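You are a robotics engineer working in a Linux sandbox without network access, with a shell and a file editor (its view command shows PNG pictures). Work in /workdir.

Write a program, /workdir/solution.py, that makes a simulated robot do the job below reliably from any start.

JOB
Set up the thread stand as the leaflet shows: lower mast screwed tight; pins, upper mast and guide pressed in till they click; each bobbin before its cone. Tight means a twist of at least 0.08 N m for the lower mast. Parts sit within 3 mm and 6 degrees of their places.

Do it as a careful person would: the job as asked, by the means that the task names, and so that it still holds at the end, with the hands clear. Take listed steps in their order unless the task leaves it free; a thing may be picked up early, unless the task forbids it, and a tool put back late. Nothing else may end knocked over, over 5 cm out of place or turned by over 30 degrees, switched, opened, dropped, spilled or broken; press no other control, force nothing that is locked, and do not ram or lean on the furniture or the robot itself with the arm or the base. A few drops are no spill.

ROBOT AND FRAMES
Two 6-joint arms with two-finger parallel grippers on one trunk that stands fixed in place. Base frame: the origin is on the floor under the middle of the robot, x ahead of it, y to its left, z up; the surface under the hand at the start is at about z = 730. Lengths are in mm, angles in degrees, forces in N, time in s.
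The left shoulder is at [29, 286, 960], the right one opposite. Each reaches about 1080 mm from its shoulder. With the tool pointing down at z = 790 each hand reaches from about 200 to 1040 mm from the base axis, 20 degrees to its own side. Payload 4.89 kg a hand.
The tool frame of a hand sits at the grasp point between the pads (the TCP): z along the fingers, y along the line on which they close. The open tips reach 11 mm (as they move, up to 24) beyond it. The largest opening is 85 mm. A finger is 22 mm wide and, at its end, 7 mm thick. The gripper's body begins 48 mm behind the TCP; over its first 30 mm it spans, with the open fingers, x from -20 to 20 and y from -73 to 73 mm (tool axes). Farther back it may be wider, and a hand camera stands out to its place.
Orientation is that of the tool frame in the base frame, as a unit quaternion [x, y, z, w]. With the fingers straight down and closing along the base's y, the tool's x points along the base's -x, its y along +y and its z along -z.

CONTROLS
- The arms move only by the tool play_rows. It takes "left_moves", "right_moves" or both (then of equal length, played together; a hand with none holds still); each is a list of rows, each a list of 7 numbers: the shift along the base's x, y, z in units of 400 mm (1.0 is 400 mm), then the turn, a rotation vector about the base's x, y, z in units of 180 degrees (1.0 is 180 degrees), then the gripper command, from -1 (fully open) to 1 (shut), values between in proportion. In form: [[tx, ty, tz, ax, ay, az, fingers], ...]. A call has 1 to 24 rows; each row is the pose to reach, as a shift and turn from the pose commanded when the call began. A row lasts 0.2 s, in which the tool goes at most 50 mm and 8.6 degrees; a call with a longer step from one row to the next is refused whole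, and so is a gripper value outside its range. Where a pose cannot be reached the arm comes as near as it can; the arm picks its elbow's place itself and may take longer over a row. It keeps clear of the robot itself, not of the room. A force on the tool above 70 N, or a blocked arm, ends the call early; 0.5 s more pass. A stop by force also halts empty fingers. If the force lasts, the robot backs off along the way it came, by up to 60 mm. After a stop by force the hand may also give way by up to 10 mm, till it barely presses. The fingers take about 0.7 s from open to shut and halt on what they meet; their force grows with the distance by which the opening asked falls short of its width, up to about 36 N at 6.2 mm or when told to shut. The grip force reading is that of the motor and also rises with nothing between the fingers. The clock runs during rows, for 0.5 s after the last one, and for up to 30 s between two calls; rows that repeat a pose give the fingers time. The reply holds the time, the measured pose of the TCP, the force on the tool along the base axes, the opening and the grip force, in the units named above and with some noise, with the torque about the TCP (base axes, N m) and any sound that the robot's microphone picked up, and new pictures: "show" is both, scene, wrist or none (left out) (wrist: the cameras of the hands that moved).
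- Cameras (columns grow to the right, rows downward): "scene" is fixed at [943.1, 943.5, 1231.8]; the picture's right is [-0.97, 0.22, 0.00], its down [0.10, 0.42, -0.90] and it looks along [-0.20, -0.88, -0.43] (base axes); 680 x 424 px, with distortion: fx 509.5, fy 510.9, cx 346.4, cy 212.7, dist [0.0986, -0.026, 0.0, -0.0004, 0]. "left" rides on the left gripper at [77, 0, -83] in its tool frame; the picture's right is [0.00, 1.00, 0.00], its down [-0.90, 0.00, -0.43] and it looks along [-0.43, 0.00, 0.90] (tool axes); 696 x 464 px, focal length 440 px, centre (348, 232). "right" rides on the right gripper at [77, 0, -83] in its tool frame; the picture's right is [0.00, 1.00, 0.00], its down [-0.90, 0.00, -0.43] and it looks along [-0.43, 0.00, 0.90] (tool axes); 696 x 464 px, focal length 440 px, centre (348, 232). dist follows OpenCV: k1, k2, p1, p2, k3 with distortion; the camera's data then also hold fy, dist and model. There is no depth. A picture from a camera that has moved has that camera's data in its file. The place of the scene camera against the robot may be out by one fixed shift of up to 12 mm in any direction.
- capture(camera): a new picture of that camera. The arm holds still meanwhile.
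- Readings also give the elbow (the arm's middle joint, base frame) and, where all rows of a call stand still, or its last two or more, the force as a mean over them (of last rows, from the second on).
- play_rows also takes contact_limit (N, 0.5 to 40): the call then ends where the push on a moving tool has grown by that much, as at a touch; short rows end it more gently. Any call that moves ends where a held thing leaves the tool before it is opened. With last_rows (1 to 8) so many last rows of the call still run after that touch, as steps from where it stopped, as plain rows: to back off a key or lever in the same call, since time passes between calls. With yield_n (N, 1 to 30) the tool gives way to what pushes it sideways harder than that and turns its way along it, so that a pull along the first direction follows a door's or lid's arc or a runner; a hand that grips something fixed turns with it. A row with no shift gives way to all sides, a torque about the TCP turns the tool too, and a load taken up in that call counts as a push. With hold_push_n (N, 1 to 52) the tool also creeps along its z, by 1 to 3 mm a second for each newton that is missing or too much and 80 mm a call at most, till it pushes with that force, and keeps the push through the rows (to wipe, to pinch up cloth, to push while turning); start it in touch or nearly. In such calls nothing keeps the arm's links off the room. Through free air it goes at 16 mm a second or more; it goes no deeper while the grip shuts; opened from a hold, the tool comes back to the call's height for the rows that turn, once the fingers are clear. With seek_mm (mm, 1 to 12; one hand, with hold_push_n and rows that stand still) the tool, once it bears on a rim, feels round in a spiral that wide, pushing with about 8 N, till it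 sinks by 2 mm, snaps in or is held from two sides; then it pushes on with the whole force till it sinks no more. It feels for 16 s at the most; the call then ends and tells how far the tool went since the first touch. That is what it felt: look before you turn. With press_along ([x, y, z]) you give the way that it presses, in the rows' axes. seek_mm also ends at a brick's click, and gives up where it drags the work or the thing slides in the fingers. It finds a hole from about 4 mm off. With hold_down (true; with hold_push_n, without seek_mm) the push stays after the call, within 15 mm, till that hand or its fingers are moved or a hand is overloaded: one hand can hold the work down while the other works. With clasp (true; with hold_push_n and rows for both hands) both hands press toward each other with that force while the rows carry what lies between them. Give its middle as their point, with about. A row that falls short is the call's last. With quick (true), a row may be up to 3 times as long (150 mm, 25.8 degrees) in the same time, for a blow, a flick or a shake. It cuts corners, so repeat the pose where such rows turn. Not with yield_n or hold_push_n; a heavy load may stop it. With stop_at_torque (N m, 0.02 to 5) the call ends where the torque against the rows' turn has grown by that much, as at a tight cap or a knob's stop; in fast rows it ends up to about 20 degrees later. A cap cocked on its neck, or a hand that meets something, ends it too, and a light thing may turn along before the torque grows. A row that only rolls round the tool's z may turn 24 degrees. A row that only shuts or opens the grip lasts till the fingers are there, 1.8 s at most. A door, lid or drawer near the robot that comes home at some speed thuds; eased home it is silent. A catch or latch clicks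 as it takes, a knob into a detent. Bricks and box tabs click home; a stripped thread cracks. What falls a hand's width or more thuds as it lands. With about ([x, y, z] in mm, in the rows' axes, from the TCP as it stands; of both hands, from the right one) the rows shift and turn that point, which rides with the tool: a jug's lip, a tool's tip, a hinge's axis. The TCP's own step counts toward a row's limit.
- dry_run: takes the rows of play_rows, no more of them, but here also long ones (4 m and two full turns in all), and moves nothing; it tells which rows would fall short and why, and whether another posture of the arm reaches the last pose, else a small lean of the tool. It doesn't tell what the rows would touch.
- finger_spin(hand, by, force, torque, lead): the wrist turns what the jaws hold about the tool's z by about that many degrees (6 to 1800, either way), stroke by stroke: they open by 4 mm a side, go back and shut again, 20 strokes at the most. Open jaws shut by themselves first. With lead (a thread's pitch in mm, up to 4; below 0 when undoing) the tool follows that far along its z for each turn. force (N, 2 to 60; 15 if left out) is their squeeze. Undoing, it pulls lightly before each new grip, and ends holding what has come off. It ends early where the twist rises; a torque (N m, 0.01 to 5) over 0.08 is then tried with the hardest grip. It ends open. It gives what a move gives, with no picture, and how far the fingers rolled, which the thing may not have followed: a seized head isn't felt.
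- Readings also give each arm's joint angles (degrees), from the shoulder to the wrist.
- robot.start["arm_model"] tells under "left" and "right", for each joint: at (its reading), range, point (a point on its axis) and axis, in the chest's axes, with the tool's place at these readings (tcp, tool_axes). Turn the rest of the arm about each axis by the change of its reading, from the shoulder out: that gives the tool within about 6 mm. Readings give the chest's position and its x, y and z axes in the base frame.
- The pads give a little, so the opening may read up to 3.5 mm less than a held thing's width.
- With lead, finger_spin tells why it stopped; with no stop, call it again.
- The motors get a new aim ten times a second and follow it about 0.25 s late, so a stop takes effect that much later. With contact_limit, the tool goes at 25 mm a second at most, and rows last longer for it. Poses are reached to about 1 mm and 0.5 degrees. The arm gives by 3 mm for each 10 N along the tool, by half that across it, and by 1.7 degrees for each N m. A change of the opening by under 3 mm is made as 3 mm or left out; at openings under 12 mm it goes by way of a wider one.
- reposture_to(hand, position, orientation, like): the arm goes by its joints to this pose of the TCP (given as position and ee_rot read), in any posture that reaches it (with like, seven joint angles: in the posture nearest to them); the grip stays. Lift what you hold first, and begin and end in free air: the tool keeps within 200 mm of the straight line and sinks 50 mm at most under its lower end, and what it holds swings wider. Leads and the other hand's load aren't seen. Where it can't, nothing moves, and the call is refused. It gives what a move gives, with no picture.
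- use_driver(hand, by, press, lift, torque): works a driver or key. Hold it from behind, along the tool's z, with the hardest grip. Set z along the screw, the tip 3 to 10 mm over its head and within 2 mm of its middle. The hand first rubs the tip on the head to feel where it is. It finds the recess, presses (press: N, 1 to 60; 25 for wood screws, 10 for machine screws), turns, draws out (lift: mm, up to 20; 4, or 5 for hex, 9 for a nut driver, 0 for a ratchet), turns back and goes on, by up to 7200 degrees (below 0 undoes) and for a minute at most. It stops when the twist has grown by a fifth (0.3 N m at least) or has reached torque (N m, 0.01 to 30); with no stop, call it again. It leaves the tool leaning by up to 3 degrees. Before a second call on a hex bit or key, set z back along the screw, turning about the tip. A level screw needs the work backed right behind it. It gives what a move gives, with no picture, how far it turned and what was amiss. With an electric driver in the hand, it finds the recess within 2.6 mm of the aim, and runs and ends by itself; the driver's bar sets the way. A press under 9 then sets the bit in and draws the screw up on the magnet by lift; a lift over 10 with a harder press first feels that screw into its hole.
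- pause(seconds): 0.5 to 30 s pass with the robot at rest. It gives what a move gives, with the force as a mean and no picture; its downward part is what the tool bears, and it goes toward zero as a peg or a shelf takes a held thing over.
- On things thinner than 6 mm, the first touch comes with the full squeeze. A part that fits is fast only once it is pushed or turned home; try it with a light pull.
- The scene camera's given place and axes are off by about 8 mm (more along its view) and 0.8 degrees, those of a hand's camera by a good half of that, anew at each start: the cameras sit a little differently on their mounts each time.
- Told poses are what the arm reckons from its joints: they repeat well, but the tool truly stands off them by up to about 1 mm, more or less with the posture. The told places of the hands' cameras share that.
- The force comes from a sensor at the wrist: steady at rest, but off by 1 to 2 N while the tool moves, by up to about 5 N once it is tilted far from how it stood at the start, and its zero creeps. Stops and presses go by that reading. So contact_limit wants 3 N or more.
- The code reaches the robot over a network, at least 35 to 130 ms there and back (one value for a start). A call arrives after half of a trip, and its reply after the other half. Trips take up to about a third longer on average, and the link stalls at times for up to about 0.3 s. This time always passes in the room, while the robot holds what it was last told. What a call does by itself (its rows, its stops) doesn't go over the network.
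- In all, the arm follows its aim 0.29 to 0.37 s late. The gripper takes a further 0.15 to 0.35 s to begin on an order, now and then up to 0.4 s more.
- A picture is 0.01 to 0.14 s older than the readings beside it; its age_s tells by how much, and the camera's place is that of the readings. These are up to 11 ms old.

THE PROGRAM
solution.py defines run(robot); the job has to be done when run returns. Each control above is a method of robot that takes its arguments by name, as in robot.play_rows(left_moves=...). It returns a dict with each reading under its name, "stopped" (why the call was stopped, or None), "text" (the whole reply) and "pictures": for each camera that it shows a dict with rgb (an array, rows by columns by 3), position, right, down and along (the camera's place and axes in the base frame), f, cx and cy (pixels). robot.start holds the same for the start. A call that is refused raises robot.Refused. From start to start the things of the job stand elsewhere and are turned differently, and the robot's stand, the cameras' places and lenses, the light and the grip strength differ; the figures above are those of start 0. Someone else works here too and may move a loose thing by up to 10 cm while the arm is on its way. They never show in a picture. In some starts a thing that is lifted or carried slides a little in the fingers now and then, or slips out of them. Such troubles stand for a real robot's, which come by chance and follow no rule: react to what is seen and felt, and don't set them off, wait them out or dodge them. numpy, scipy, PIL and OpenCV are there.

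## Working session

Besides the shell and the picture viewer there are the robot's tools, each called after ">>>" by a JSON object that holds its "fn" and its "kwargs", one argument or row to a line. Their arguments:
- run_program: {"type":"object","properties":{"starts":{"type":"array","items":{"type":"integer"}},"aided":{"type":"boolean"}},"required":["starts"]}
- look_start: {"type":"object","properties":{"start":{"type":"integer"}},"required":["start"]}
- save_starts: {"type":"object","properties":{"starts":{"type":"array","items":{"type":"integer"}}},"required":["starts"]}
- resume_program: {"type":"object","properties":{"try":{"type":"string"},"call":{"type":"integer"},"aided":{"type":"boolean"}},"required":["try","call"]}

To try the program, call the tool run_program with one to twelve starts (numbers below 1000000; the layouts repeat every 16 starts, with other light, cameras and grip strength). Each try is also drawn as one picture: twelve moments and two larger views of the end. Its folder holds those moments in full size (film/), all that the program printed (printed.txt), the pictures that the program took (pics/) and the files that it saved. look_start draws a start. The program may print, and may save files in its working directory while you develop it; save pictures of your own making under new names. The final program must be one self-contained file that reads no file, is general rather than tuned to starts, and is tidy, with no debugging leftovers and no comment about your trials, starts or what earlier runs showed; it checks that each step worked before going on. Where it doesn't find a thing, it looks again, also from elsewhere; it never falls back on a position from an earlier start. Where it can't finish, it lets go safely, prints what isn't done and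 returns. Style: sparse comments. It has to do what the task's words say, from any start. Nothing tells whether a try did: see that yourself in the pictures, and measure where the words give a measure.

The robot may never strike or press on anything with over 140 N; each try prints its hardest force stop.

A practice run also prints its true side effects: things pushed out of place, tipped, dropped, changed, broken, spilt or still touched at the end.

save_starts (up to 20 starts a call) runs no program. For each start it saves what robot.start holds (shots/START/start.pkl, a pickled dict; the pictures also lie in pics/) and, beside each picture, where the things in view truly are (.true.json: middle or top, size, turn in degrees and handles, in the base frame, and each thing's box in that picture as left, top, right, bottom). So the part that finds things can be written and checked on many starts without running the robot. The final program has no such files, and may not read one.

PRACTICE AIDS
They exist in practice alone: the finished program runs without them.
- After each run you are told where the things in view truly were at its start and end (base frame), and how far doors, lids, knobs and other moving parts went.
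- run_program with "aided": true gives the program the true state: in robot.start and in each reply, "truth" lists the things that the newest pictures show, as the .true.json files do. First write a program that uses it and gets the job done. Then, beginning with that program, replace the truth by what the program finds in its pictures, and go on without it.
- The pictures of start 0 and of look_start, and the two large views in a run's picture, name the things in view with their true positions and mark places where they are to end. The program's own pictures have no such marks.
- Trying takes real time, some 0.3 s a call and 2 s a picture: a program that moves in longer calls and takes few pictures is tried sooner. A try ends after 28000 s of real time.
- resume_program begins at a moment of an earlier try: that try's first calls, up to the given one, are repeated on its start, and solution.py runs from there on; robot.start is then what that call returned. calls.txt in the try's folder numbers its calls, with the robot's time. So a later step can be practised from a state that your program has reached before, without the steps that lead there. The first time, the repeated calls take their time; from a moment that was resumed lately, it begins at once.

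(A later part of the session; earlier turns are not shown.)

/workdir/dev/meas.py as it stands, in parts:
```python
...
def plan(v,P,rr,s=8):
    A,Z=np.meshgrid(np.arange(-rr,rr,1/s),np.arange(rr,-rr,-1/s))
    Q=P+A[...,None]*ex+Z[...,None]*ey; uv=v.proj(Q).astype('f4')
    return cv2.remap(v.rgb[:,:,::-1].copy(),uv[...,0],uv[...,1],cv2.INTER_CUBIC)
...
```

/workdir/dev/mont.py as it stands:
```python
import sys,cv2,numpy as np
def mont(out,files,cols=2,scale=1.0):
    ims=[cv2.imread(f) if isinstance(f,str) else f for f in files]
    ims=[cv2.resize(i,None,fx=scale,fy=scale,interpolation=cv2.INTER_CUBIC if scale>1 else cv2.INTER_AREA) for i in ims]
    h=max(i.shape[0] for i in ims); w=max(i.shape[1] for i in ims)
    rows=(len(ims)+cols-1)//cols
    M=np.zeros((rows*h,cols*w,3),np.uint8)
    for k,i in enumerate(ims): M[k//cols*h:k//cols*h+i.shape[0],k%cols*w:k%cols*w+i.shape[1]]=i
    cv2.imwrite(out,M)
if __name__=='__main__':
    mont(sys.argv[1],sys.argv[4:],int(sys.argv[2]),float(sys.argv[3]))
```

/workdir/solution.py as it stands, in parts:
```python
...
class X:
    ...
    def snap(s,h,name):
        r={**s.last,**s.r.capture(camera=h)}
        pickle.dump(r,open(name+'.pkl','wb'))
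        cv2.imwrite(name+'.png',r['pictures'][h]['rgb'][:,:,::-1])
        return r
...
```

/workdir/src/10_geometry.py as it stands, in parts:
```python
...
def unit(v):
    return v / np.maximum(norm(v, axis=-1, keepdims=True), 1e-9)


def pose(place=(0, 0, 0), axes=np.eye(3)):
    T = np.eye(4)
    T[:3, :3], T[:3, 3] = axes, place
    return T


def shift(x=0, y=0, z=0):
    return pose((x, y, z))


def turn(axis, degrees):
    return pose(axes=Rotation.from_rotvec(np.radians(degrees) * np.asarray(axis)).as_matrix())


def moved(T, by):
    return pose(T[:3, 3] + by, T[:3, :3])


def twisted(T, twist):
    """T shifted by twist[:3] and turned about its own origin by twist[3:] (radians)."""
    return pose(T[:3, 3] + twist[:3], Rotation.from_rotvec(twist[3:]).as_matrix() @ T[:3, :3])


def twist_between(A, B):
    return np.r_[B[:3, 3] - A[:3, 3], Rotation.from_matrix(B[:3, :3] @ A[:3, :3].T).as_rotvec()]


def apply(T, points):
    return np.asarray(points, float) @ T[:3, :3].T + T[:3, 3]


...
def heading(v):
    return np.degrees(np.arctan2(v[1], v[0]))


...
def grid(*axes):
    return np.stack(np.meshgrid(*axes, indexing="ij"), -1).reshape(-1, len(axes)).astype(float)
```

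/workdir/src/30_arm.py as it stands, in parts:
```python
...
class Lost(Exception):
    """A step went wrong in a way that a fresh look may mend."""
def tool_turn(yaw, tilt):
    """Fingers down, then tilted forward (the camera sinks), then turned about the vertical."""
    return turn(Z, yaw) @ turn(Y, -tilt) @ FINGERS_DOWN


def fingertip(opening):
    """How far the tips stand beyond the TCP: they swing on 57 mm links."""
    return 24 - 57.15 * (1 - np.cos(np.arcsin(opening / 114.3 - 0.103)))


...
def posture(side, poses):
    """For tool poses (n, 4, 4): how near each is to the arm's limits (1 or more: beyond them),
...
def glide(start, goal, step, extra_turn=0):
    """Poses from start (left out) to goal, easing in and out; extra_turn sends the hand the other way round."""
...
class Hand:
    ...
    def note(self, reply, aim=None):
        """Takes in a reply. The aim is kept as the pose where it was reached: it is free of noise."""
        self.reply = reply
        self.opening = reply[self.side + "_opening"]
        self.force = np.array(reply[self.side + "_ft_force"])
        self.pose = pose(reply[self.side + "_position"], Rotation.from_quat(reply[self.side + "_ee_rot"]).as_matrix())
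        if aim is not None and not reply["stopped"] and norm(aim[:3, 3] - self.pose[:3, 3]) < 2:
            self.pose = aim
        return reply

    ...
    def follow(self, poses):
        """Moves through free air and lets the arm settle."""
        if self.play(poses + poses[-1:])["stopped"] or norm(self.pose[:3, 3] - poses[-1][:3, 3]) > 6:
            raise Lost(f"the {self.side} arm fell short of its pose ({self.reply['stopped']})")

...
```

```bash
cd /workdir && cat > src/20_shapes.py <<'E'
# ---------------------------------------------------------------- the parts

class Turned:
    """A body of revolution. profile: (radius, height) from foot to top; rims: the circles that show as edges."""
    RAY_STEPS = np.array([1, 2, 3, 5, 7, 10, 14, 19, 25, 32, 40, 50, 62, 76, 92])

    def __init__(self, profile, rims=(), place=np.eye(4)):
        self.radii, self.heights = np.array(profile, float).T
        self.rims, self.place = rims, place
        self.walls = [(a, b) for a, b in zip(profile, profile[1:]) if b[1] > a[1]]

    def hides(self, points, eye):
        ray = points[:, None] + self.RAY_STEPS[:, None] * unit(eye - points)[:, None]
        ray = apply(inv(self.place), ray)
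        return np.any(norm(ray[..., :2], axis=2) < np.interp(ray[..., 2], self.heights, self.radii, 0, 0) - 0.3, 1)

    def outline(self, eye):
        """Points on the rims and flanks as seen from eye, and the edges' directions there."""
        eye = apply(inv(self.place), eye)
        near = unit(eye * [1, 1, 0] + 1e-6 * X)
        across = np.cross(Z, near)
        points, ways = [np.zeros((0, 3))], [np.zeros((0, 3))]
        for r, z in self.rims:
            t = np.linspace(0, 2 * np.pi, int(np.clip(3 * r, 16, 40)), endpoint=False)[:, None]
            points.append(z * Z + r * (np.cos(t) * near + np.sin(t) * across))
            ways.append(np.cos(t) * across - np.sin(t) * near)
        for (r0, z0), (r1, z1) in self.walls:
            cos = (r0 + (r1 - r0) * (eye[2] - z0) / (z1 - z0)) / (eye @ near)
            count = int(min((z1 - z0) * unit(eye - z0 * Z) @ near / 2, 20))
            for side in (-1, 1) if count > 1 and abs(cos) < 0.9 else ():
                out = cos * near + side * np.sqrt(1 - cos ** 2) * across
                way = (z1 - z0) * Z + (r1 - r0) * out
                points.append(z0 * Z + r0 * out + np.linspace(0, 1, count + 2)[1:-1, None] * way)
                ways.append(np.tile(unit(way), (count, 1)))
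        return apply(self.place, np.vstack(points)), np.vstack(ways) @ self.place[:3, :3].T

    def solids(self):
        for (r0, z0), (r1, z1) in self.walls:
            cuts = np.linspace(0, 1, 1 + max(1, int(np.ceil(abs(r1 - r0) / 2.5))))
            for f0, f1 in zip(cuts, cuts[1:]):
                r = max(r0 + f0 * (r1 - r0), r0 + f1 * (r1 - r0))
                yield self.place @ shift(z=z0 + (f0 + f1) / 2 * (z1 - z0)), (r, 0, (f1 - f0) * (z1 - z0) / 2)


class Lines:
    """Flat rectangles (left, right, front, back) and circles (x, y, radius) in the plane z = 0."""

    def __init__(self, rectangles=(), circles=(), spacing=6):
        points, ways = [], []
        for x0, x1, y0, y1 in rectangles:
            for way, line in ((X, grid(np.arange(x0 + 12, x1 - 11, spacing), [y0, y1], [0])),
                              (Y, grid([x0, x1], np.arange(y0 + 12, y1 - 11, spacing), [0]))):
                points.append(line)
                ways.append(np.tile(way, (len(line), 1)))
        t = np.linspace(0, 2 * np.pi, 20, endpoint=False)[:, None]
        for x, y, r in circles:
            points.append([x, y, 0] + r * (np.cos(t) * X + np.sin(t) * Y))
            ways.append(np.cos(t) * Y - np.sin(t) * X)
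        self.points, self.ways = np.vstack(points), np.vstack(ways)

    def outline(self, eye):
        return self.points, self.ways


class Shape:
    def __init__(self, *pieces):
        self.pieces = pieces
        self.solids = [solid for piece in pieces for solid in piece.solids()]
        balls = []
        for place, (r, _, half) in self.solids:
            ring = [(0, 0)] if r < 8 else [(r - 3) * turn(Z, a)[:2, 0] for a in range(0, 360, 45)]
            for z in np.linspace(-half, half, 2 + int(half / 5)) * max(0, 1 - 3 / half):
                balls += [[*apply(place, [x, y, z]), min(r, 3)] for x, y in ring]
        self.balls = np.array(balls)

    def shown(self, points, eye):
        return ~np.any([piece.hides(points, eye) for piece in self.pieces], 0)

    def outline(self, eye):
        points, ways = map(np.vstack, zip(*(piece.outline(eye) for piece in self.pieces)))
        shown = self.shown(points, eye)
        return points[shown], ways[shown]


def box(x0, x1, y0, y1, z0, z1, frame=np.eye(4)):
    """A solid is a pose and half sizes; a half size of zero in y makes it a cylinder."""
    return frame @ shift((x0 + x1) / 2, (y0 + y1) / 2, (z0 + z1) / 2), ((x1 - x0) / 2, (y1 - y0) / 2, (z1 - z0) / 2)


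ROW, STUD_Y, PEG_Y = (-80, 0, 80), 54, -52
BASE_HEIGHT, MAT_HEIGHT, TABLE_Z = 16, 9, 730
BASE_GILDING = Lines([(-117.5, 117.5, -67.5, 67.5)], [(x, 0, 8.25) for x in ROW])
MAT_BLUE = (-422, 422, -157, 157)
STUD = Shape(Turned([(4, 0), (4, 12.5), (3.2, 13.5)], [(3.2, 13.5)]))
PEG = Shape(Turned([(2.7, 0), (2.7, 15)], [(2.2, 14.5)]))
CUP = Shape(Turned([(11, 0), (11, 19)], [(11, 19)]))


E
cat > src/40_room.py <<'E'
# ---------------------------------------------------------------- keeping clear

def clearance(balls, solids):
    """For balls (n, k, 4): the least gap to the solids, one figure for each of the n."""
    gap = np.full(balls.shape[:2], 60.)
    for place, (hx, hy, hz) in solids:
        reach = np.abs(place[:3, :3]) @ [hx, hy or hx, hz] + 30
        near = np.all(np.abs(balls[..., :3] - place[:3, 3]) < reach + balls[..., 3:], 2)
        p = np.abs((balls[near, :3] - place[:3, 3]) @ place[:3, :3])
        q = p - [hx, hy, hz] if hy else np.c_[norm(p[:, :2], axis=1) - hx, p[:, 2] - hz]
        gap[near] = np.minimum(gap[near], norm(np.maximum(q, 0), axis=1) + np.minimum(q.max(1), 0) - balls[near, 3])
    return gap.min(1)


def furniture(mat):
    """The table, the robot's own mount and, once the mat is found, the mat and the leaflet behind it."""
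    solids = [box(-500, 2000, -2000, 2000, TABLE_Z - 100, TABLE_Z), box(-200, 170, -590, 590, 700, 802)]
    solids += [(pose(shoulder - 40 * Z), (85, 0, 125)) for shoulder in SHOULDERS.values()]
    if mat is not None:
        solids[0] = box(-2000, 2000, -2000, 2000, -100, -MAT_HEIGHT, mat)
        solids += [box(-430, 430, -165, 165, -20, 0, mat), box(-195, 195, 250, 400, -20, 110, mat),
                   box(-213, 213, 0, 302, -25, 2, mat @ shift(0, 171, -8) @ turn(X, 60))]
    return solids


def lifted(hand, T, height):
    """T raised to this height, and drawn in towards the shoulder if the arm could not reach it there."""
    T = moved(T, max(0, height - T[2, 3]) * Z)
    inward = unit((SHOULDERS[hand.side] - T[:3, 3]) * [1, 1, 0])
    options = np.array([moved(T, d * inward) for d in (0, 20, 40, 70, 100, 150, -40, -80)])
    return options[np.argmin(np.maximum(posture(hand.side, options)[0], 0.8))]


def route(hand, goal, solids):
    """The lowest free way to goal (up, across, down) as poses for rows."""
    load = None if hand.load is None else hand.load.balls()
    step = 30 if hand.load else ROW_MM

    def gaps(poses):
        return clearance(hand.balls(np.array(poses), load=load), solids)

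    start_gap, goal_gap = gaps([hand.pose, goal])
    low = min(hand.pose[2, 3], goal[2, 3])
    for margin in (20, 8):
        for height in [0] + list(np.arange(low + 30, 1180, 35)):
            a, b = lifted(hand, hand.pose, height), lifted(hand, goal, height)
            for extra in (0, 360, -360):
                legs = [(hand.pose, a, 0), (a, b, extra), (b, goal, 0)] if height else [(hand.pose, goal, extra)]
                fine = [np.array(glide(p, q, 12, e)) for p, q, e in legs]
                strain, roll, _ = posture(hand.side, np.concatenate([hand.pose[None]] + fine))
                if strain.max() > max(1, strain[0] + 0.02) or np.abs(np.diff(roll)).max() > 40:
                    continue
                away = norm(np.concatenate(fine)[:, None, :3, 3] - [hand.pose[:3, 3], goal[:3, 3]], axis=2)
                wanted = np.minimum(margin, np.min([start_gap - 2, goal_gap - 2] + away * 0.08, 1))
                if np.all(gaps(np.concatenate(fine)) >= wanted):
                    legs = [glide(p, q, step, e) for p, q, e in legs if norm(p - q) > 1e-6 or e]
                    return [T for leg in legs for T in leg + leg[-1:]] or [goal]
    raise Lost(f"no free way for the {hand.side} hand")


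def viewpoint(hand, point, distance, solids, yaw=None, tilt=-15):
    """The best tool pose from which the camera has point in view, as near as can be to this yaw and tilt, and its cost."""
    yaw = heading(-hand.pose[:3, 0]) if yaw is None else yaw
    options = grid(np.arange(-180, 180, 15), [-28, -15, 0, 15, 30, 45], [0.8, 1, 1.25])
    sight = apply(CAMERA, unit(np.array([0, -0.1, 1]))) - CAMERA[:3, 3]
    poses = np.array([tool_turn(yaw + dy, t) for dy, t, _ in options])
    eyes = point - distance * options[:, 2:] * (poses[:, :3, :3] @ sight)
    poses[:, :3, 3] = eyes - poses[:, :3, :3] @ CAMERA[:3, 3]
    strain = posture(hand.side, poses)[0]
    cost = abs(options[:, 0]) / 60 + abs(options[:, 1] - tilt) / 15 + 5 * abs(options[:, 2] - 1) + strain + 99 * (strain > 0.85)
    best = np.argsort(cost)[:120]
    cost = cost[best] + 99 * (clearance(hand.balls(poses[best], WIDEST), solids) < 20)
    return poses[best[np.argmin(cost)]], cost.min()


E
cat > src/50_vision.py <<'E'
# ---------------------------------------------------------------- seeing

class View:
    def __init__(self, picture, hand=None):
        self.picture, self.hand = picture, hand
        axes = Rotation.from_matrix(np.c_[picture["right"], picture["down"], picture["along"]]).as_matrix()
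        self.told = pose(picture["position"], axes)
        self.tool = self.told @ inv(CAMERA)
        self.opening = hand and hand.opening
        self.maps = {}

    @property
    def camera(self):
        return self.told @ self.hand.mount if self.hand else self.told

    def project(self, points):
        camera, p = self.camera, self.picture
        q = (points - camera[:3, 3]) @ camera[:3, :3]
        q = np.clip(q[..., :2] / np.maximum(q[..., 2:], 1), -1.5, 1.5)
        if "dist" in p:
            r2 = np.sum(q ** 2, -1, keepdims=True)
            q = q * (1 + p["dist"][0] * r2 + p["dist"][1] * r2 ** 2)
        return q * [p["f"], p.get("fy", p["f"])] + [p["cx"], p["cy"]]

    def map(self, name):
        if name not in self.maps:
            self.maps[name] = self.unhidden(name == "around load") if name in ("open", "around load") else likeness(self, name)
        return self.maps[name]

    def read(self, name, pixels):
        flat = np.float32(pixels).reshape(-1, pixels.shape[-2], 2)
        values = cv2.remap(self.map(name), flat, None, cv2.INTER_LINEAR)
        return values.reshape(pixels.shape[:-1] + values.shape[2:])

    def unhidden(self, holding):
        """1 where the fingers don't hide the scene."""
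        mask = np.zeros(self.picture["rgb"].shape[:2], np.float32)
        mask[4:-4, 4:-4] = 1
        if self.hand:
            y, z = self.opening / 2, fingertip(self.opening)
            back = 6 if holding else -12
            for block in (grid([back, 12], [y - 0.5, y + 14], [z + 1, z - 50]),
                          grid([back, 14], [y + 6, y + 36], [z - 38, z - 60]),
                          grid([back * 1.7, 20], [y + 14], [z - 34]).tolist() + grid([back * 1.7, 20], [y / 2 + 4], [-60]).tolist()):
                for side in (-1, 1):
                    corners = self.project(apply(self.tool, np.array(block) * [1, side, 1]))
                    cv2.fillConvexPoly(mask, cv2.convexHull(np.int32(corners)), 0)
        return mask


def likeness(view, name):
    rgb = np.float32(view.picture["rgb"])
    if name == "tone":
        return cv2.GaussianBlur(np.sqrt(rgb + 4), (0, 0), 0.7)
    r, g, b = cv2.split(np.log(cv2.GaussianBlur(rgb, (0, 0), 0.8) + 12))
    if name == "blue":
        return np.clip((b - r + 0.05) / 0.15, 0, 1)
    if name == "gilt":
        yellow = cv2.GaussianBlur((rgb[..., 0] + rgb[..., 1]) / 2 - rgb[..., 2], (0, 0), 0.7)
        return cv2.morphologyEx(yellow, cv2.MORPH_TOPHAT, np.ones((11, 11))) / 40


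def match_edges(view, shape, T, reach, held=False):
    """Looks across each edge of the shape at pose T for the picture's edge (for the gilding: its line).
    Returns the points, the pixels a millimetre's move of each would make, the misses in pixels and the strengths."""
    camera = view.camera
    points, ways = shape.outline(apply(inv(T), camera[:3, 3]))
    points, ways = apply(T, points), ways @ T[:3, :3].T
    pixels = view.project(points)
    keep = view.read("around load" if held else "open", np.r_[pixels, [[0, 0]]])[:-1] > 0.9
    points, ways, pixels = points[keep], ways[keep], pixels[keep]
    if not len(points):
        return points, points, np.zeros(0), np.zeros(0)
    along = unit(view.project(points + 0.1 * ways) - pixels)
    across = along[:, ::-1] * [1, -1]
    offsets = np.arange(-reach - 1, reach + 1.1, 0.5)
    probes = pixels[:, None] + offsets[:, None] * across[:, None]
    if shape is BASE_GILDING:
        signal = sum(view.read("gilt", probes + d * along[:, None]) for d in (-1, 0, 1)) / 3
        signal = (signal[:, :-2] + signal[:, 1:-1] + signal[:, 2:]) / 3
    else:
        tone = sum(view.read("tone", probes + d * along[:, None]) for d in (-1, 0, 1)) / 3
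        signal = norm(tone[:, 2:] - tone[:, :-2], axis=2) / 0.6
    before, middle, after, offsets = signal[:, :-2], signal[:, 1:-1], signal[:, 2:], offsets[2:-2]
    peaks = np.where((middle >= before) & (middle > after), middle / (middle + 1), 0)
    pick = np.arange(len(points)), np.argmax(peaks * np.exp(-0.5 * (offsets / reach) ** 2), 1)
    bow = np.maximum(2 * middle[pick] - before[pick] - after[pick], 1e-6)
    miss = offsets[pick[1]] + np.clip(0.25 * (after[pick] - before[pick]) / bow, -0.25, 0.25)
    pull = np.stack([np.sum((view.project(points + 0.1 * d) - pixels) * across, 1) for d in (X, Y, Z)], 1) / 0.1
    return points, pull, miss, np.minimum(2 * peaks[pick], 1)


def fit(shape, T, views, leeway, reaches=(5, 4, 3, 2, 2), held=False, hand=None):
    """Draws the shape from pose T onto the views' edges. leeway: how far it may be off along and about x, y, z
    (of the tool if held, else of the base frame). With a hand, its camera's mount is fitted too.
    Returns the pose and the share of its edges that the pictures bear out."""
    frame = views[0].tool[:3, :3] if held else np.eye(3)
    spread = np.r_[leeway[:3], np.radians(leeway[3:])]
    prior = np.zeros((12, 12))
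    prior[:6, :6] = np.kron(np.eye(2), frame.T) / spread[:, None]
    prior[6:, 6:] = np.diag(np.repeat([1 / 5, 1 / 0.01] if hand else [1e4, 1e4], 3))
    start, support = T, 0
    for reach in reaches:
        rows, misses, strengths = [], [], []
        for view in views:
            points, pull, miss, strength = match_edges(view, shape, T, reach, held)
            axes, eye = view.camera[:3, :3], view.camera[:3, 3]
            rows.append(np.c_[pull, np.cross(points - T[:3, 3], pull), -pull @ axes, -np.cross(points - eye, pull) @ axes])
            misses.append(miss)
            strengths.append(strength)
        rows, misses, strengths = np.vstack(rows), np.concatenate(misses), np.concatenate(strengths)
        if len(rows) < 12:
            return T, 0
        back = prior @ np.r_[twist_between(T, start), twist_between(hand.mount, np.eye(4)) if hand else np.zeros(6)]
        step = np.zeros(12)
        for slack in (reach, reach / 2, reach / 4, reach / 4):
            weights = strengths / (1 + ((misses - rows @ step) / slack) ** 2) / 2
            step = np.linalg.solve(rows.T * weights @ rows + prior.T @ prior, rows.T * weights @ misses + prior.T @ back)
        T = twisted(T, step[:6])
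        if hand:
            hand.mount = hand.mount @ twisted(np.eye(4), step[6:])
        support = np.mean(strengths * np.exp(-0.5 * (misses - rows @ step) ** 2))
    return T, support


def plan_view(views, name, frame, half, cell):
    """The mean of a map over the views, drawn on the plane z = 0 of frame; rows run along its y. Also the count."""
    xs, ys = (np.arange(-h, h + cell / 2, cell) for h in half)
    points = apply(frame, grid(ys, xs, [0])[:, [1, 0, 2]].reshape(len(ys), len(xs), 3))
    total, count = 0, 0
    for view in views:
        pixels = view.project(points)
        seen = view.read("open", pixels)
        total, count = total + seen * view.read(name, pixels), count + seen
    return np.float32(total / np.maximum(count, 1e-3)), count


def match_plan(plan, frame, cell, draw, size, yaws):
    """Slides and turns a pattern over a plan view. draw(x, y) gives the pattern. Returns the best pose and its match."""
    steps = np.arange(-(size // cell), size // cell + 1) * cell
    x, y = np.meshgrid(steps, steps)
    best = (-np.inf, None)
    for yaw in yaws:
        c, s = turn(Z, yaw)[:2, 0]
        match = cv2.filter2D(plan, -1, np.float32(draw(c * x + s * y, c * y - s * x)), borderType=cv2.BORDER_CONSTANT)
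        _, top, _, spot = cv2.minMaxLoc(match)
        if top > best[0]:
            best = top, frame @ shift(*(np.array(spot) - (np.array(plan.shape[::-1]) - 1) / 2) * cell) @ turn(Z, yaw)
    return best[1], best[0]


def facing_robot(T):
    """T or T turned half round, whichever has its y point away from the robot."""
    return T if T[:2, 1] @ T[:2, 3] > 0 else T @ turn(Z, 180)


def find_mat(views):
    def draw(x, y):
        beyond = np.maximum(abs(x) - MAT_BLUE[1], abs(y) - MAT_BLUE[3])
        return (beyond < 0) / np.sum(beyond < 0) - (beyond > 0) * (beyond < 60) / np.sum((beyond > 0) * (beyond < 60))

    frame = shift(650, 0, TABLE_Z + MAT_HEIGHT)
    blue, count = plan_view(views, "blue", frame, (700, 1200), 10)
    mat, match = match_plan(np.where(count > 0.5, blue, np.float32(0.2)), frame, 10, draw, 540, range(0, 180, 2))
    return facing_robot(mat), match


def find_base(view, near):
    def draw(x, y):
        off = np.min([abs(np.maximum(abs(x) - 117.5, abs(y) - 67.5))] + [abs(np.hypot(x - u, y) - 8.25) for u in ROW], 0)
        line, halo = np.exp(-(off / 2.5) ** 2), np.exp(-(off / 9) ** 2)
        return line / line.sum() - halo / halo.sum()

    frame = moved(near, (TABLE_Z + MAT_HEIGHT + BASE_HEIGHT - near[2, 3]) * Z)
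    gilt = np.minimum(plan_view([view], "gilt", frame, (330, 250), 2)[0], 0.7)
    base = match_plan(gilt, frame, 2, draw, 150, np.arange(-90, 90, 2))[0]
    return fit(BASE_GILDING, base, [view], (10, 10, 10, 1, 1, 3), (8, 6, 4, 3, 2))


E
cat > /tmp/t.py <<'E'
import sys,glob,pickle,json,os,time
exec(''.join(open(f).read() for f in sorted(glob.glob('src/[1-5]*.py'))))
class Rb: pass
for s in sorted(int(i) for i in os.listdir('shots')):
    rb=Rb(); rb.start=pickle.load(open(f'shots/{s}/start.pkl','rb')); hands={h:Hand(rb,h) for h in SHOULDERS}
    vs=[View(p,hands.get(n)) for n,p in rb.start['pictures'].items()]
    b=json.load(open(f'shots/{s}/pics/000_scene.true.json'))['things'][0]
    Tb=pose(b['centre'])@turn(Z,b['yaw'])@shift(0,25,0)
    t=time.time(); m,sc=find_mat(vs); e=inv(Tb)@m
    out=f"{s} {e[:2,3].round()} {heading(e[:3,0]):.0f} {sc:.2f} {time.time()-t:.1f}s"
    if b['yaw']<-100:
        t=time.time(); T,su=find_base(vs[2],m); e=inv(Tb@shift(0,-25,1))@T; out+=f" base {e[:3,3].round()} {heading(e[:3,0]):.1f} {su:.2f} {time.time()-t:.1f}s"
    print(out)
E
python3 /tmp/t.py
```

```text
0 [-1. -4.] 1 0.67 0.5s base [-3.  2. -3.] 0.3 0.99 0.9s
1 [24.  1.] -0 0.41 0.3s
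2 [  0. -10.] -0 0.65 0.3s
3 [-28. -20.] -0 0.59 0.2s base [-4. -0. -1.] -0.2 0.98 0.6s
4 [ 900. -300.] -0 0.27 0.3s
5 [-8. -5.] 1 0.61 0.3s base [ -5.  -6. -13.] 0.2 0.88 0.6s
6 [ 0. 20.] 4 0.39 0.2s
7 [10.  0.] -0 0.58 0.2s
8 [13. -5.] -1 0.59 0.2s base [ 1.  4. -6.] 0.1 0.97 0.5s
9 [50.  4.] -2 0.27 0.3s base [-0. -0. -6.] 0.5 0.98 0.6s
10 [42. -4.] -1 0.43 0.2s base [  1.   8. -10.] -0.5 0.98 0.6s
11 [10.  0.] -0 0.25 0.2s
12 [-1.  4.] -0 0.43 0.3s
13 [ 670. -253.] 45 0.48 0.3s base [ 614. -638.    0.] -45.0 0.00 0.8s
14 [0. 0.] -2 0.34 0.3s
15 [-10. -10.] -2 0.39 0.2s
16 [6. 3.] 1 0.50 0.2s base [2. 1. 2.] 0.6 0.82 0.6s
17 [ 4. 11.] 6 0.39 0.3s
18 [1400. -280.] -156 0.53 0.2s
29 [-1.  9.] -1 0.55 0.3s base [2. 5. 0.] 0.4 0.93 0.6s
32 [13. -4.] 1 0.60 0.3s base [-1. -5.  1.] 0.5 0.87 0.6s
45 [-1. -5.] -1 0.66 0.2s base [ 3.  1. -2.] 0.1 0.95 0.6s
100 [0. 0.] -0 0.71 0.5s
101 [20. -5.] 1 0.50 0.5s base [-6. -4.  3.] -0.0 0.96 0.6s
102 [ 0. 10.] -0 0.59 0.3s
103 [10. 10.] 2 0.56 0.3s
1000 [27.  9.] -1 0.45 0.3s base [-0.  4.  0.] 0.7 0.94 0.6s
1001 [8. 5.] -0 0.42 0.3s base [2. 2. 4.] 0.3 0.98 0.6s
50003 [-14.  -6.] -0 0.68 0.3s base [ 2.  1. -9.] 0.1 0.99 0.6s
50004 [  0. -10.] -0 0.54 0.3s
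777777 [ -6. -19.] -2 0.70 0.3s
999999 [10.  0.] -0 0.28 0.3s
```

```bash
cd /workdir && python3 - <<'E'
s=open('src/50_vision.py').read()
s=s.replace("return np.clip((b - r + 0.05) / 0.15, 0, 1)","warm, cool = np.percentile(b - r, (25, 96))\n        return np.clip((b - r - warm) / max(cool - warm, 0.3), 0, 1)")
s=s.replace('''    mat, match = match_plan(np.where(count > 0.5, blue, np.float32(0.2)), frame, 10, draw, 540, range(0, 180, 2))''','''    mat, match = match_plan(np.where(count > 0.5, blue - 0.3, 0), frame, 10, draw, 540, range(0, 180, 2))''')
s=s.replace("(beyond < 60)","(beyond < 40)")
open('src/50_vision.py','w').write(s)
E
python3 /tmp/t.py | cut -d' ' -f1-7 | sed 's/base.*//' | paste - - - -
```

```text
0 [-1. -4.] 1 0.51 0.5s 	1 [  4. -49.] -0 0.40	2 [  0. -10.] -0 0.52	3 [-21. -27.] -0 0.56 0.3s 
4 [10. 10.] -0 0.47 0.3s	5 [ -1. -12.] 1 0.56 0.3s	6 [-10.  30.] 2 0.49 0.3s	7 [0. 0.] -0 0.47 0.3s
8 [13. -5.] -1 0.58 0.3s 	9 [  7. -10.] -2 0.42	10 [-1. -4.] 1 0.51 0.3s 	11 [10. 10.] -0 0.61 0.2s
12 [-1.  4.] -0 0.63 0.3s	13 [ 684. -224.] 45 0.56 0.3s	14 [  0. -10.] -0 0.54	15 [-10. -30.] -4 0.54 0.3s
16 [-1. 10.] 1 0.43 0.3s 	17 [-56.  71.] 32 0.33 0.3s	18 [  0. -10.] -0 0.54	29 [-1.  9.] 1 0.57 0.3s
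32 [ 13. -19.] 1 0.58 0.2s	45 [-1. -5.] -1 0.56 0.3s 	100 [0. 0.] -0 0.58 0.3s	101 [ 833. -253.] 45 0.43 0.3s
102 [  0. -40.] -0 0.41	103 [10. 20.] 2 0.44 0.3s	1000 [27.  9.] -1 0.49 0.3s	1001 [-14.  -2.] -0 0.52 0.3s
50003 [ -7. -14.] 2 0.61 0.3s	50004 [  0. -10.] -0 0.46	777777 [ -6. -19.] -0 0.54 0.3s	999999 [  0. -10.] -0 0.53
```

```bash
cd /workdir && python3 - <<'E'
s=open('src/50_vision.py').read()
s=s.replace("""warm, cool = np.percentile(b - r, (25, 96))
        return np.clip((b - r - warm) / max(cool - warm, 0.3), 0, 1)""","""lit = np.clip((b - np.median(b) + 0.3) / 0.5, 0, 1)
        warm, cool = np.percentile((b - r)[lit > 0.5], (25, 96))
        return lit * np.clip((b - r - warm) / max(cool - warm, 0.3), 0, 1)""")
s=s.replace("""    frame = shift(650, 0, TABLE_Z + MAT_HEIGHT)
    blue, count = plan_view(views, "blue", frame, (700, 1200), 10)""","""    frame = shift(630, 0, TABLE_Z + MAT_HEIGHT)
    blue, count = plan_view(views, "blue", frame, (560, 1100), 10)""")
open('src/50_vision.py','w').write(s)
E
python3 /tmp/t.py | cut -d' ' -f1-7 | sed 's/base.*//' | paste - - - -
cat > src/60_job.py <<'E'
# ---------------------------------------------------------------- the job

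class Job:
    def __init__(self, robot):
        self.robot = robot
        self.hands = [Hand(robot, side) for side in SHOULDERS]
        self.mat = self.stand = None
        self.views = []

    def solids(self, hand=None):
        solids = furniture(self.mat)
        if self.stand is not None:
            solids.append(box(-123, 123, -73, 73, -BASE_HEIGHT, 0, self.stand))
        if self.mat is not None:
            solids.append(box(-450, 450, -190, 280, 0, 130, self.mat))
        for other in self.hands:
            if other is not hand:
                solids += [(pose(ball[:3]), (ball[3] + 15, 0, ball[3] + 15)) for ball in other.balls(other.pose[None])[0] if ball[3] > 20]
        return solids

    def travel(self, hand, goal):
        hand.follow(route(hand, goal, self.solids(hand)))

    def look(self, hand, point, distance, **wishes):
        goal, cost = viewpoint(hand, point, distance, self.solids(hand), **wishes)
        if cost > 90:
            raise Lost(f"the {hand.side} hand has no view of {point.round()}")
        self.travel(hand, goal)
        return hand.snap()

    def park(self, hand):
        """Draws the hand in and swings it outwards until it is well away from the mat."""
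        side = 1 if hand.side == "left" else -1
        for swing in range(-15, 76, 15):
            goal = shift(*SHOULDERS[hand.side]) @ turn(Z, side * swing) @ shift(400, 0, 170) @ FINGERS_DOWN
            x, y, _ = apply(inv(self.mat), goal[:3, 3])
            if np.hypot(max(abs(x) - 450, 0), max(abs(y - 50) - 230, 0)) > 330:
                break
        if norm(goal[:3, 3] - hand.pose[:3, 3]) > 20:
            self.travel(hand, goal)

    def calibrate(self, hand):
        """Finds how the camera truly sits on the hand, from views of the base's gilding from all round."""
        middle, views = self.stand[:3, 3], []
        outward = heading(middle - SHOULDERS[hand.side])
        for yaw, tilt, distance in ((0, -28, 330), (0, 30, 300), (70, -15, 300), (140, 15, 280), (-70, -15, 300), (-140, 15, 280)):
            views.append(self.look(hand, middle, distance, yaw=outward + yaw, tilt=tilt))
        self.stand, support = fit(BASE_GILDING, self.stand, views, (10, 10, 5, 0.05, 0.05, 2), (16, 12, 8, 5, 3, 2, 2), hand=hand)
        print('calib', hand.side, support, twist_between(np.eye(4), hand.mount).round(4), self.stand[:3, 3].round(2), heading(self.stand[:3, 0]))
        hand.calibrated = True
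        return views

    def get_bearings(self):
        views = [View(picture, {h.side: h for h in self.hands}.get(name)) for name, picture in self.robot.start["pictures"].items()]
        self.mat = find_mat(views)[0]
        hand, other = sorted(self.hands, key=lambda h: norm(SHOULDERS[h.side] - self.mat[:3, 3]))
        self.park(other)
        view = self.look(hand, self.mat[:3, 3], 450)
        self.stand, support = find_base(view, self.mat)
        print('base', support)
        self.views = self.calibrate(hand)
        for x, y in ((-330, -60), (-330, 130), (-110, 110), (110, 110), (330, 130), (330, -60), (110, -60), (-110, -60)):
            self.views.append(self.look(hand, apply(self.mat, [x, y, 0]), 390, yaw=heading(self.mat[:3, 1]), tilt=-28))


def run(robot):
    Job(robot).get_bearings()
E
cat > dev/rec.py <<'E'


# ---- dev tail: records calls
import pickle as _pk, time as _time
class _Rec:
    def __init__(s,r): s._r=r; s.start=r.start; s.Refused=r.Refused; s.log=[]
    def __getattr__(s,n):
        f=getattr(s._r,n)
        def g(**k):
            out=f(**k); s.log.append((n,k,out)); return out
        return g
_run=run
_snap=Hand.snap
_VIEWS=[]
def _snap2(self):
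    before=self.pose; v=_snap(self); _VIEWS.append(dict(call=len(self.robot.log),side=self.side,picture=v.picture,opening=v.opening,aim=before,truth=self.robot.log[-1][2].get('truth'))); v.n=len(_VIEWS)-1; return v
Hand.snap=_snap2
_JOB=[]
_init=Job.__init__
def _init2(self,r): _JOB.append(self); _init(self,r)
Job.__init__=_init2
def run(robot):
    r=_Rec(robot); t=_time.time()
    try: _run(r)
    finally:
        j=_JOB[0]
        log=[(n,k,{a:b for a,b in o.items() if a!='pictures'}) for n,k,o in r.log]
        _pk.dump(dict(views=_VIEWS,log=log,start=robot.start,mounts={h.side:h.mount for h in j.hands},mat=j.mat,stand=j.stand),open('rec.pkl','wb'))
        print('real %.0f s, cpu %.0f s'%(_time.time()-t,_time.process_time()))
E
cat > dev/build.sh <<'E'
#!/bin/bash
cd /workdir; cat src/*.py "$@" > solution.py; python3 -c "import ast;ast.parse(open('solution.py').read())"
E
chmod +x dev/build.sh; dev/build.sh dev/rec.py; df -h /workdir | tail -1
```

```text
0 [-1. -4.] 1 0.50 0.3s 	1 [  4. -49.] -0 0.42	2 [  0. -10.] -0 0.47	3 [-28. -20.] -0 0.46 0.3s 
4 [10. 10.] 2 0.44 0.3s	5 [ -1. -12.] 1 0.46 0.2s	6 [ 0. 20.] 2 0.47 0.2s	7 [10.  0.] -0 0.44 0.3s
8 [27. -5.] -1 0.53 0.2s 	9 [177. -13.] -4 0.36 0.2s 	10 [-1. -4.] 1 0.46 0.2s 	11 [10.  0.] -0 0.46 0.2s
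12 [-1.  4.] -0 0.57 0.2s	13 [-8.  2.] 1 0.38 0.2s	14 [  0. -10.] -2 0.57	15 [-10. -20.] -2 0.45 0.2s
16 [169. -61.] -1 0.38 0.2s 	17 [  4. -39.] -4 0.35	18 [  0. -10.] -0 0.47	29 [-1.  9.] 1 0.49 0.2s
32 [ 21. -12.] -1 0.52 0.2s	45 [-1. -5.] -1 0.52 0.4s 	100 [  0. -10.] -0 0.62	101 [ 6. -5.] 1 0.36 0.4s
102 [  0. -40.] -0 0.41	103 [10. 20.] 2 0.45 0.5s	1000 [27.  9.] -1 0.43 0.5s	1001 [-7.  5.] -0 0.48 0.4s
50003 [ -7. -14.] -0 0.55 0.4s	50004 [  0. -10.] -0 0.47	777777 [ -6. -19.] -0 0.58 0.4s	999999 [ 10. -10.] -0 0.50 0.3s
/dev/vda        252G  1.7G   80G   2% /
```

>>> {"fn": "run_program", "kwargs": {
  "starts": [4,13]
}}

```text
start 4: the program ran to its end; ended at 55 s after 32 calls; force stops 0; side effects: none; picture: runs/007_start4/film.png
truly, at the start (base frame, mm): stand base middle [375.0, 600.0, 754.0], turned -90.0 degrees; cone holder middle [350.0, 782.0, 759.0], turned -90.0 degrees; red thread cone middle [655.0, 318.0, 777.0], turned -55.0 degrees; spool cap middle [261.0, 694.0, 749.0], turned 151.0 degrees; red wound bobbin middle [544.0, 519.0, 745.0], turned -162.0 degrees; cone holder middle [285.0, 932.0, 759.0], turned -19.0 degrees; cream thread cone middle [407.0, 936.0, 786.0], turned 161.0 degrees; spool cap middle [572.0, 259.0, 746.0], turned 104.0 degrees; cream wound bobbin middle [477.0, 473.0, 745.0], turned -133.0 degrees; cone holder middle [261.0, 838.0, 759.0], turned 48.0 degrees; teal thread cone middle [456.0, 799.0, 786.0], turned -93.0 degrees; spool cap middle [210.0, 537.0, 740.0], turned 75.0 degrees; teal wound bobbin middle [505.0, 610.0, 745.0], turned -90.0 degrees; spool pin middle [515.0, 905.0, 802.0], turned -90.0 degrees; spool pin middle [515.0, 850.0, 802.0], turned -90.0 degrees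; spool pin middle [515.0, 795.0, 802.0], turned -90.0 degrees
truly, at the end (base frame, mm): stand base middle [375.0, 600.0, 754.0], turned -90.0 degrees; cone holder middle [350.0, 782.0, 759.0], turned -90.0 degrees; red thread cone middle [655.0, 318.0, 777.0], turned -55.0 degrees; spool cap middle [261.0, 694.0, 749.0], turned 151.0 degrees; red wound bobbin middle [544.0, 519.0, 745.0], turned -162.0 degrees; cone holder middle [285.0, 932.0, 759.0], turned -19.0 degrees; cream thread cone middle [407.0, 936.0, 786.0], turned 161.0 degrees; spool cap middle [572.0, 259.0, 746.0], turned 104.0 degrees; cream wound bobbin middle [477.0, 473.0, 745.0], turned -133.0 degrees; cone holder middle [261.0, 838.0, 759.0], turned 48.0 degrees; teal thread cone middle [456.0, 799.0, 786.0], turned -93.0 degrees; spool cap middle [210.0, 537.0, 740.0], turned 75.0 degrees; teal wound bobbin middle [505.0, 610.0, 745.0], turned -90.0 degrees; spool pin middle [515.0, 905.0, 802.0], turned -90.0 degrees; spool pin middle [515.0, 850.0, 802.0], turned -90.0 degrees; spool pin middle [515.0, 795.0, 802.0], turned -90.0 degrees
base 0.9543888746221639
calib left 0.9609082784125506 [ 2.1536e+00  2.6575e+00  2.9220e+00 -2.0000e-04 -4.7000e-03 -1.3000e-03] [375.3  600.13 754.38] -90.19619079077248
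real 38 s, cpu 4 s

start 13: the program crashed; ended at 35 s after 18 calls; force stops 0; side effects: none; picture: runs/007_start13/film.png
truly, at the start (base frame, mm): stand base middle [725.0, 53.0, 754.0], turned -135.0 degrees; cone holder middle [836.0, 199.0, 759.0], turned -135.0 degrees; red thread cone middle [666.0, -367.0, 753.0], turned -137.0 degrees; spool cap middle [682.0, -177.0, 749.0], turned 150.0 degrees; red wound bobbin middle [735.0, -108.0, 745.0], turned 79.0 degrees; cone holder middle [744.0, 228.0, 759.0], turned -44.0 degrees; cream thread cone middle [660.0, 162.0, 786.0], turned -110.0 degrees; spool cap middle [657.0, -277.0, 749.0], turned -123.0 degrees; cream wound bobbin middle [863.0, 122.0, 745.0], turned 125.0 degrees; cone holder middle [899.0, 331.0, 759.0], turned 58.0 degrees; teal thread cone middle [919.0, 162.0, 786.0], turned -135.0 degrees; spool cap middle [524.0, 85.0, 740.0], turned 114.0 degrees; teal wound bobbin middle [824.0, -32.0, 745.0], turned -135.0 degrees; spool pin middle [1039.0, 170.0, 802.0], turned -135.0 degrees; spool pin middle [1001.0, 131.0, 802.0], turned -135.0 degrees; spool pin middle [962.0, 92.0, 802.0], turned -135.0 degrees
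truly, at the end (base frame, mm): stand base middle [725.0, 53.0, 754.0], turned -135.0 degrees; cone holder middle [836.0, 199.0, 759.0], turned -135.0 degrees; red thread cone middle [666.0, -367.0, 753.0], turned -137.0 degrees; spool cap middle [682.0, -177.0, 749.0], turned 150.0 degrees; red wound bobbin middle [735.0, -108.0, 745.0], turned 79.0 degrees; cone holder middle [744.0, 228.0, 759.0], turned -44.0 degrees; cream thread cone middle [660.0, 162.0, 786.0], turned -110.0 degrees; spool cap middle [657.0, -277.0, 749.0], turned -123.0 degrees; cream wound bobbin middle [863.0, 122.0, 745.0], turned 125.0 degrees; cone holder middle [899.0, 331.0, 759.0], turned 58.0 degrees; teal thread cone middle [919.0, 162.0, 786.0], turned -135.0 degrees; spool cap middle [524.0, 85.0, 740.0], turned 114.0 degrees; teal wound bobbin middle [824.0, -32.0, 745.0], turned -135.0 degrees; spool pin middle [1039.0, 170.0, 802.0], turned -135.0 degrees; spool pin middle [1001.0, 131.0, 802.0], turned -135.0 degrees; spool pin middle [962.0, 92.0, 802.0], turned -135.0 degrees
base 0.9788909008808097
calib left 0.9421947613165896 [-3.5808e+00  1.9408e+00  1.8730e+00  6.7000e-03 -2.6000e-03  3.0000e-03] [724.72  53.05 754.33] -135.2475423499872
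real 24 s, cpu 3 s
Traceback (most recent call last):
  File "solution.py", line 662, in run
    try: _run(r)
         ~~~~^^^
  File "solution.py", line 638, in run
    Job(robot).get_bearings()
    ~~~~~~~~~~~~~~~~~~~~~~~^^
  File "solution.py", line 634, in get_bearings
    self.views.append(self.look(hand, apply(self.mat, [x, y, 0]), 390, yaw=heading(self.mat[:3, 1]), tilt=-28))
                      ~~~~~~~~~^^^^^^^^^^^^^^^^^^^^^^^^^^^^^^^^^^^^^^^^^^^^^^^^^^^^^^^^^^^^^^^^^^^^^^^^^^^^^^^
  File "solution.py", line 599, in look
    self.travel(hand, goal)
    ~~~~~~~~~~~^^^^^^^^^^^^
  File "solution.py", line 593, in travel
    hand.follow(route(hand, goal, self.solids(hand)))
                ~~~~~^^^^^^^^^^^^^^^^^^^^^^^^^^^^^^^
  File "solution.py", line 373, in route
    raise Lost(f"no free way for the {hand.side} hand")
<run_path>.Lost: no free way for the left hand
```

```bash
cd /workdir && cat > dev/off.py <<'E'
import sys,glob,pickle,json,os,time
sys.path.insert(0,'/workdir/dev')
from mont import mont
exec(compile(''.join(open(f).read() for f in sorted(glob.glob('/workdir/src/*.py'))),'sol','exec'))
np.set_printoptions(precision=2,suppress=True,linewidth=170)
class Rb: pass
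def load(d):
    r=pickle.load(open(d+'/rec.pkl','rb')); rb=Rb(); rb.start=r['start']; j=Job(rb); j.mat=r['mat']; j.stand=r['stand']; H={h.side:h for h in j.hands}
    for h in j.hands: h.mount=r['mounts'][h.side]
    V=[]
    for v in r['views']:
        H[v['side']].opening=v['opening']; w=View(v['picture'],H[v['side']]); w.rec=v; V.append(w)
    last=[o for n,k,o in r['log'] if 'left_position' in o][-1]
    for h in j.hands: h.note(last)
    return j,V,r
def desc(T,side='left'):
    s,ro,_=posture(side,T[None]); return f"{T[:3,3].round()} yaw {heading(-T[:3,0]):.0f} tilt {np.degrees(np.arcsin(-T[2,0])):.0f} strain {s[0]:.2f} roll {ro[0]:.0f}"
E
cat > /tmp/t.py <<'E'
exec(open('/workdir/dev/off.py').read())
j,V,r=load('runs/007_start13'); h=j.hands[0]
for v in V: e=twist_between(v.rec['aim'],v.tool); print(desc(v.tool),e[:3],np.degrees(e[3:]))
g,c=viewpoint(h,apply(j.mat,[-330,130,0]),390,j.solids(h),yaw=heading(j.mat[:3,1]),tilt=-28); print(desc(g),c)
P=np.array(glide(h.pose,g,12)); print(posture('left',P)[0]); print(clearance(h.balls(P),j.solids(h)))
j,V,r=load('runs/007_start4'); h=j.hands[0]
for v in V: e=twist_between(v.rec['aim'],v.tool); print(desc(v.tool),e[:3],np.degrees(e[3:]))
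E
python3 /tmp/t.py
```

```text
[ 676.   41. 1079.] yaw -0 tilt 0 strain 0.00 roll 21 [ 0.39  0.91 -0.82] [ 0.01 -0.05 -0.08]
[706. -18. 973.] yaw -104 tilt -28 strain 0.27 roll -69 [-0.69 -1.28 -0.06] [ 0.22  0.26 -0.01]
[619. 117. 918.] yaw -28 tilt 30 strain 0.00 roll -13 [0.62 1.31 0.73] [-0.11 -0.04  0.1 ]
[746.  77. 955.] yaw 41 tilt -15 strain 0.00 roll 53 [ 0.27  0.54 -0.36] [ 0.13  0.28 -0.07]
[731.  -5. 927.] yaw 97 tilt 15 strain 0.24 roll 124 [-0.52 -0.26  0.37] [ 0.34 -0.09  0.05]
[721.  29. 955.] yaw -99 tilt -15 strain 0.00 roll -73 [ 0.08 -0.5  -0.13] [-0.01  0.11 -0.19]
[772. 100. 927.] yaw -138 tilt 15 strain 0.00 roll -129 [-0.16 -0.04  0.67] [-0.06 -0.08  0.39]
[ 876.  257. 1015.] yaw -134 tilt -28 strain 0.00 roll -129 [-0.45 -0.08 -1.  ] [ 0.19 -0.07 -0.19]
[ 998.  229. 1016.] yaw 151 tilt -28 strain 0.58 roll 154 3.3322942481568907
[0.   0.   0.   0.23 0.56 0.89 1.21 1.33 1.   0.68 0.48 0.58]
[60. 60. 60. 60. 60. 60. 60. 60. 60. 60. 60. 60.]
[ 427.  590. 1088.] yaw -0 tilt -15 strain 0.00 roll -38 [0.87 0.27 0.32] [ 0.06 -0.33 -0.04]
[438. 640. 973.] yaw 30 tilt -28 strain 0.00 roll -13 [-0.48  0.7  -0.55] [-0.31  0.14  0.14]
[287. 685. 918.] yaw -45 tilt 30 strain 0.00 roll -138 [ 0.04 -0.49  0.38] [ 0.06 -0.24  0.18]
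[367. 628. 956.] yaw 100 tilt -15 strain 0.00 roll 37 [-0.47 -0.05 -0.16] [-0.19 -0.07 -0.2 ]
[435. 589. 926.] yaw 170 tilt 15 strain 0.00 roll 135 [ 0.1  -0.16 -0.49] [0.36 0.01 0.13]
[395. 581. 957.] yaw -40 tilt -15 strain 0.00 roll -76 [ 0.86 -0.68  0.8 ] [ 0.19 -0.13  0.05]
[360. 664. 927.] yaw -80 tilt 15 strain 0.00 roll -146 [-0.85  0.65 -0.12] [-0.26 -0.23 -0.23]
[ 425.  921. 1015.] yaw 2 tilt -28 strain 0.00 roll -52 [ 0.73  0.32 -0.29] [-0.3   0.16  0.12]
[ 604.  883. 1015.] yaw -28 tilt -28 strain 0.00 roll -68 [ 0.21 -1.   -0.68] [ 0.48 -0.08  0.13]
[ 601.  707. 1016.] yaw 2 tilt -28 strain 0.00 roll -30 [-0.31  0.63  0.49] [-0.23 -0.38  0.  ]
[ 610.  487. 1016.] yaw 2 tilt -28 strain 0.00 roll -14 [ 0.68 -0.12 -0.11] [-0.15  0.01 -0.14]
[ 637.  268. 1016.] yaw 2 tilt -28 strain 0.00 roll 3 [-0.28  0.07  0.07] [0.14 0.05 0.2 ]
[ 447.  262. 1016.] yaw 2 tilt -28 strain 0.00 roll 4 [-0.2   0.51 -0.11] [ 0.11  0.01 -0.25]
[ 440.  481. 1016.] yaw 2 tilt -28 strain 0.00 roll -19 [ 0.07 -0.04  0.21] [-0.29  0.16  0.1 ]
[ 432.  701. 1016.] yaw 2 tilt -28 strain 0.00 roll -39 [-0.24  0.01 -0.08] [ 0.06 -0.05  0.21]
```

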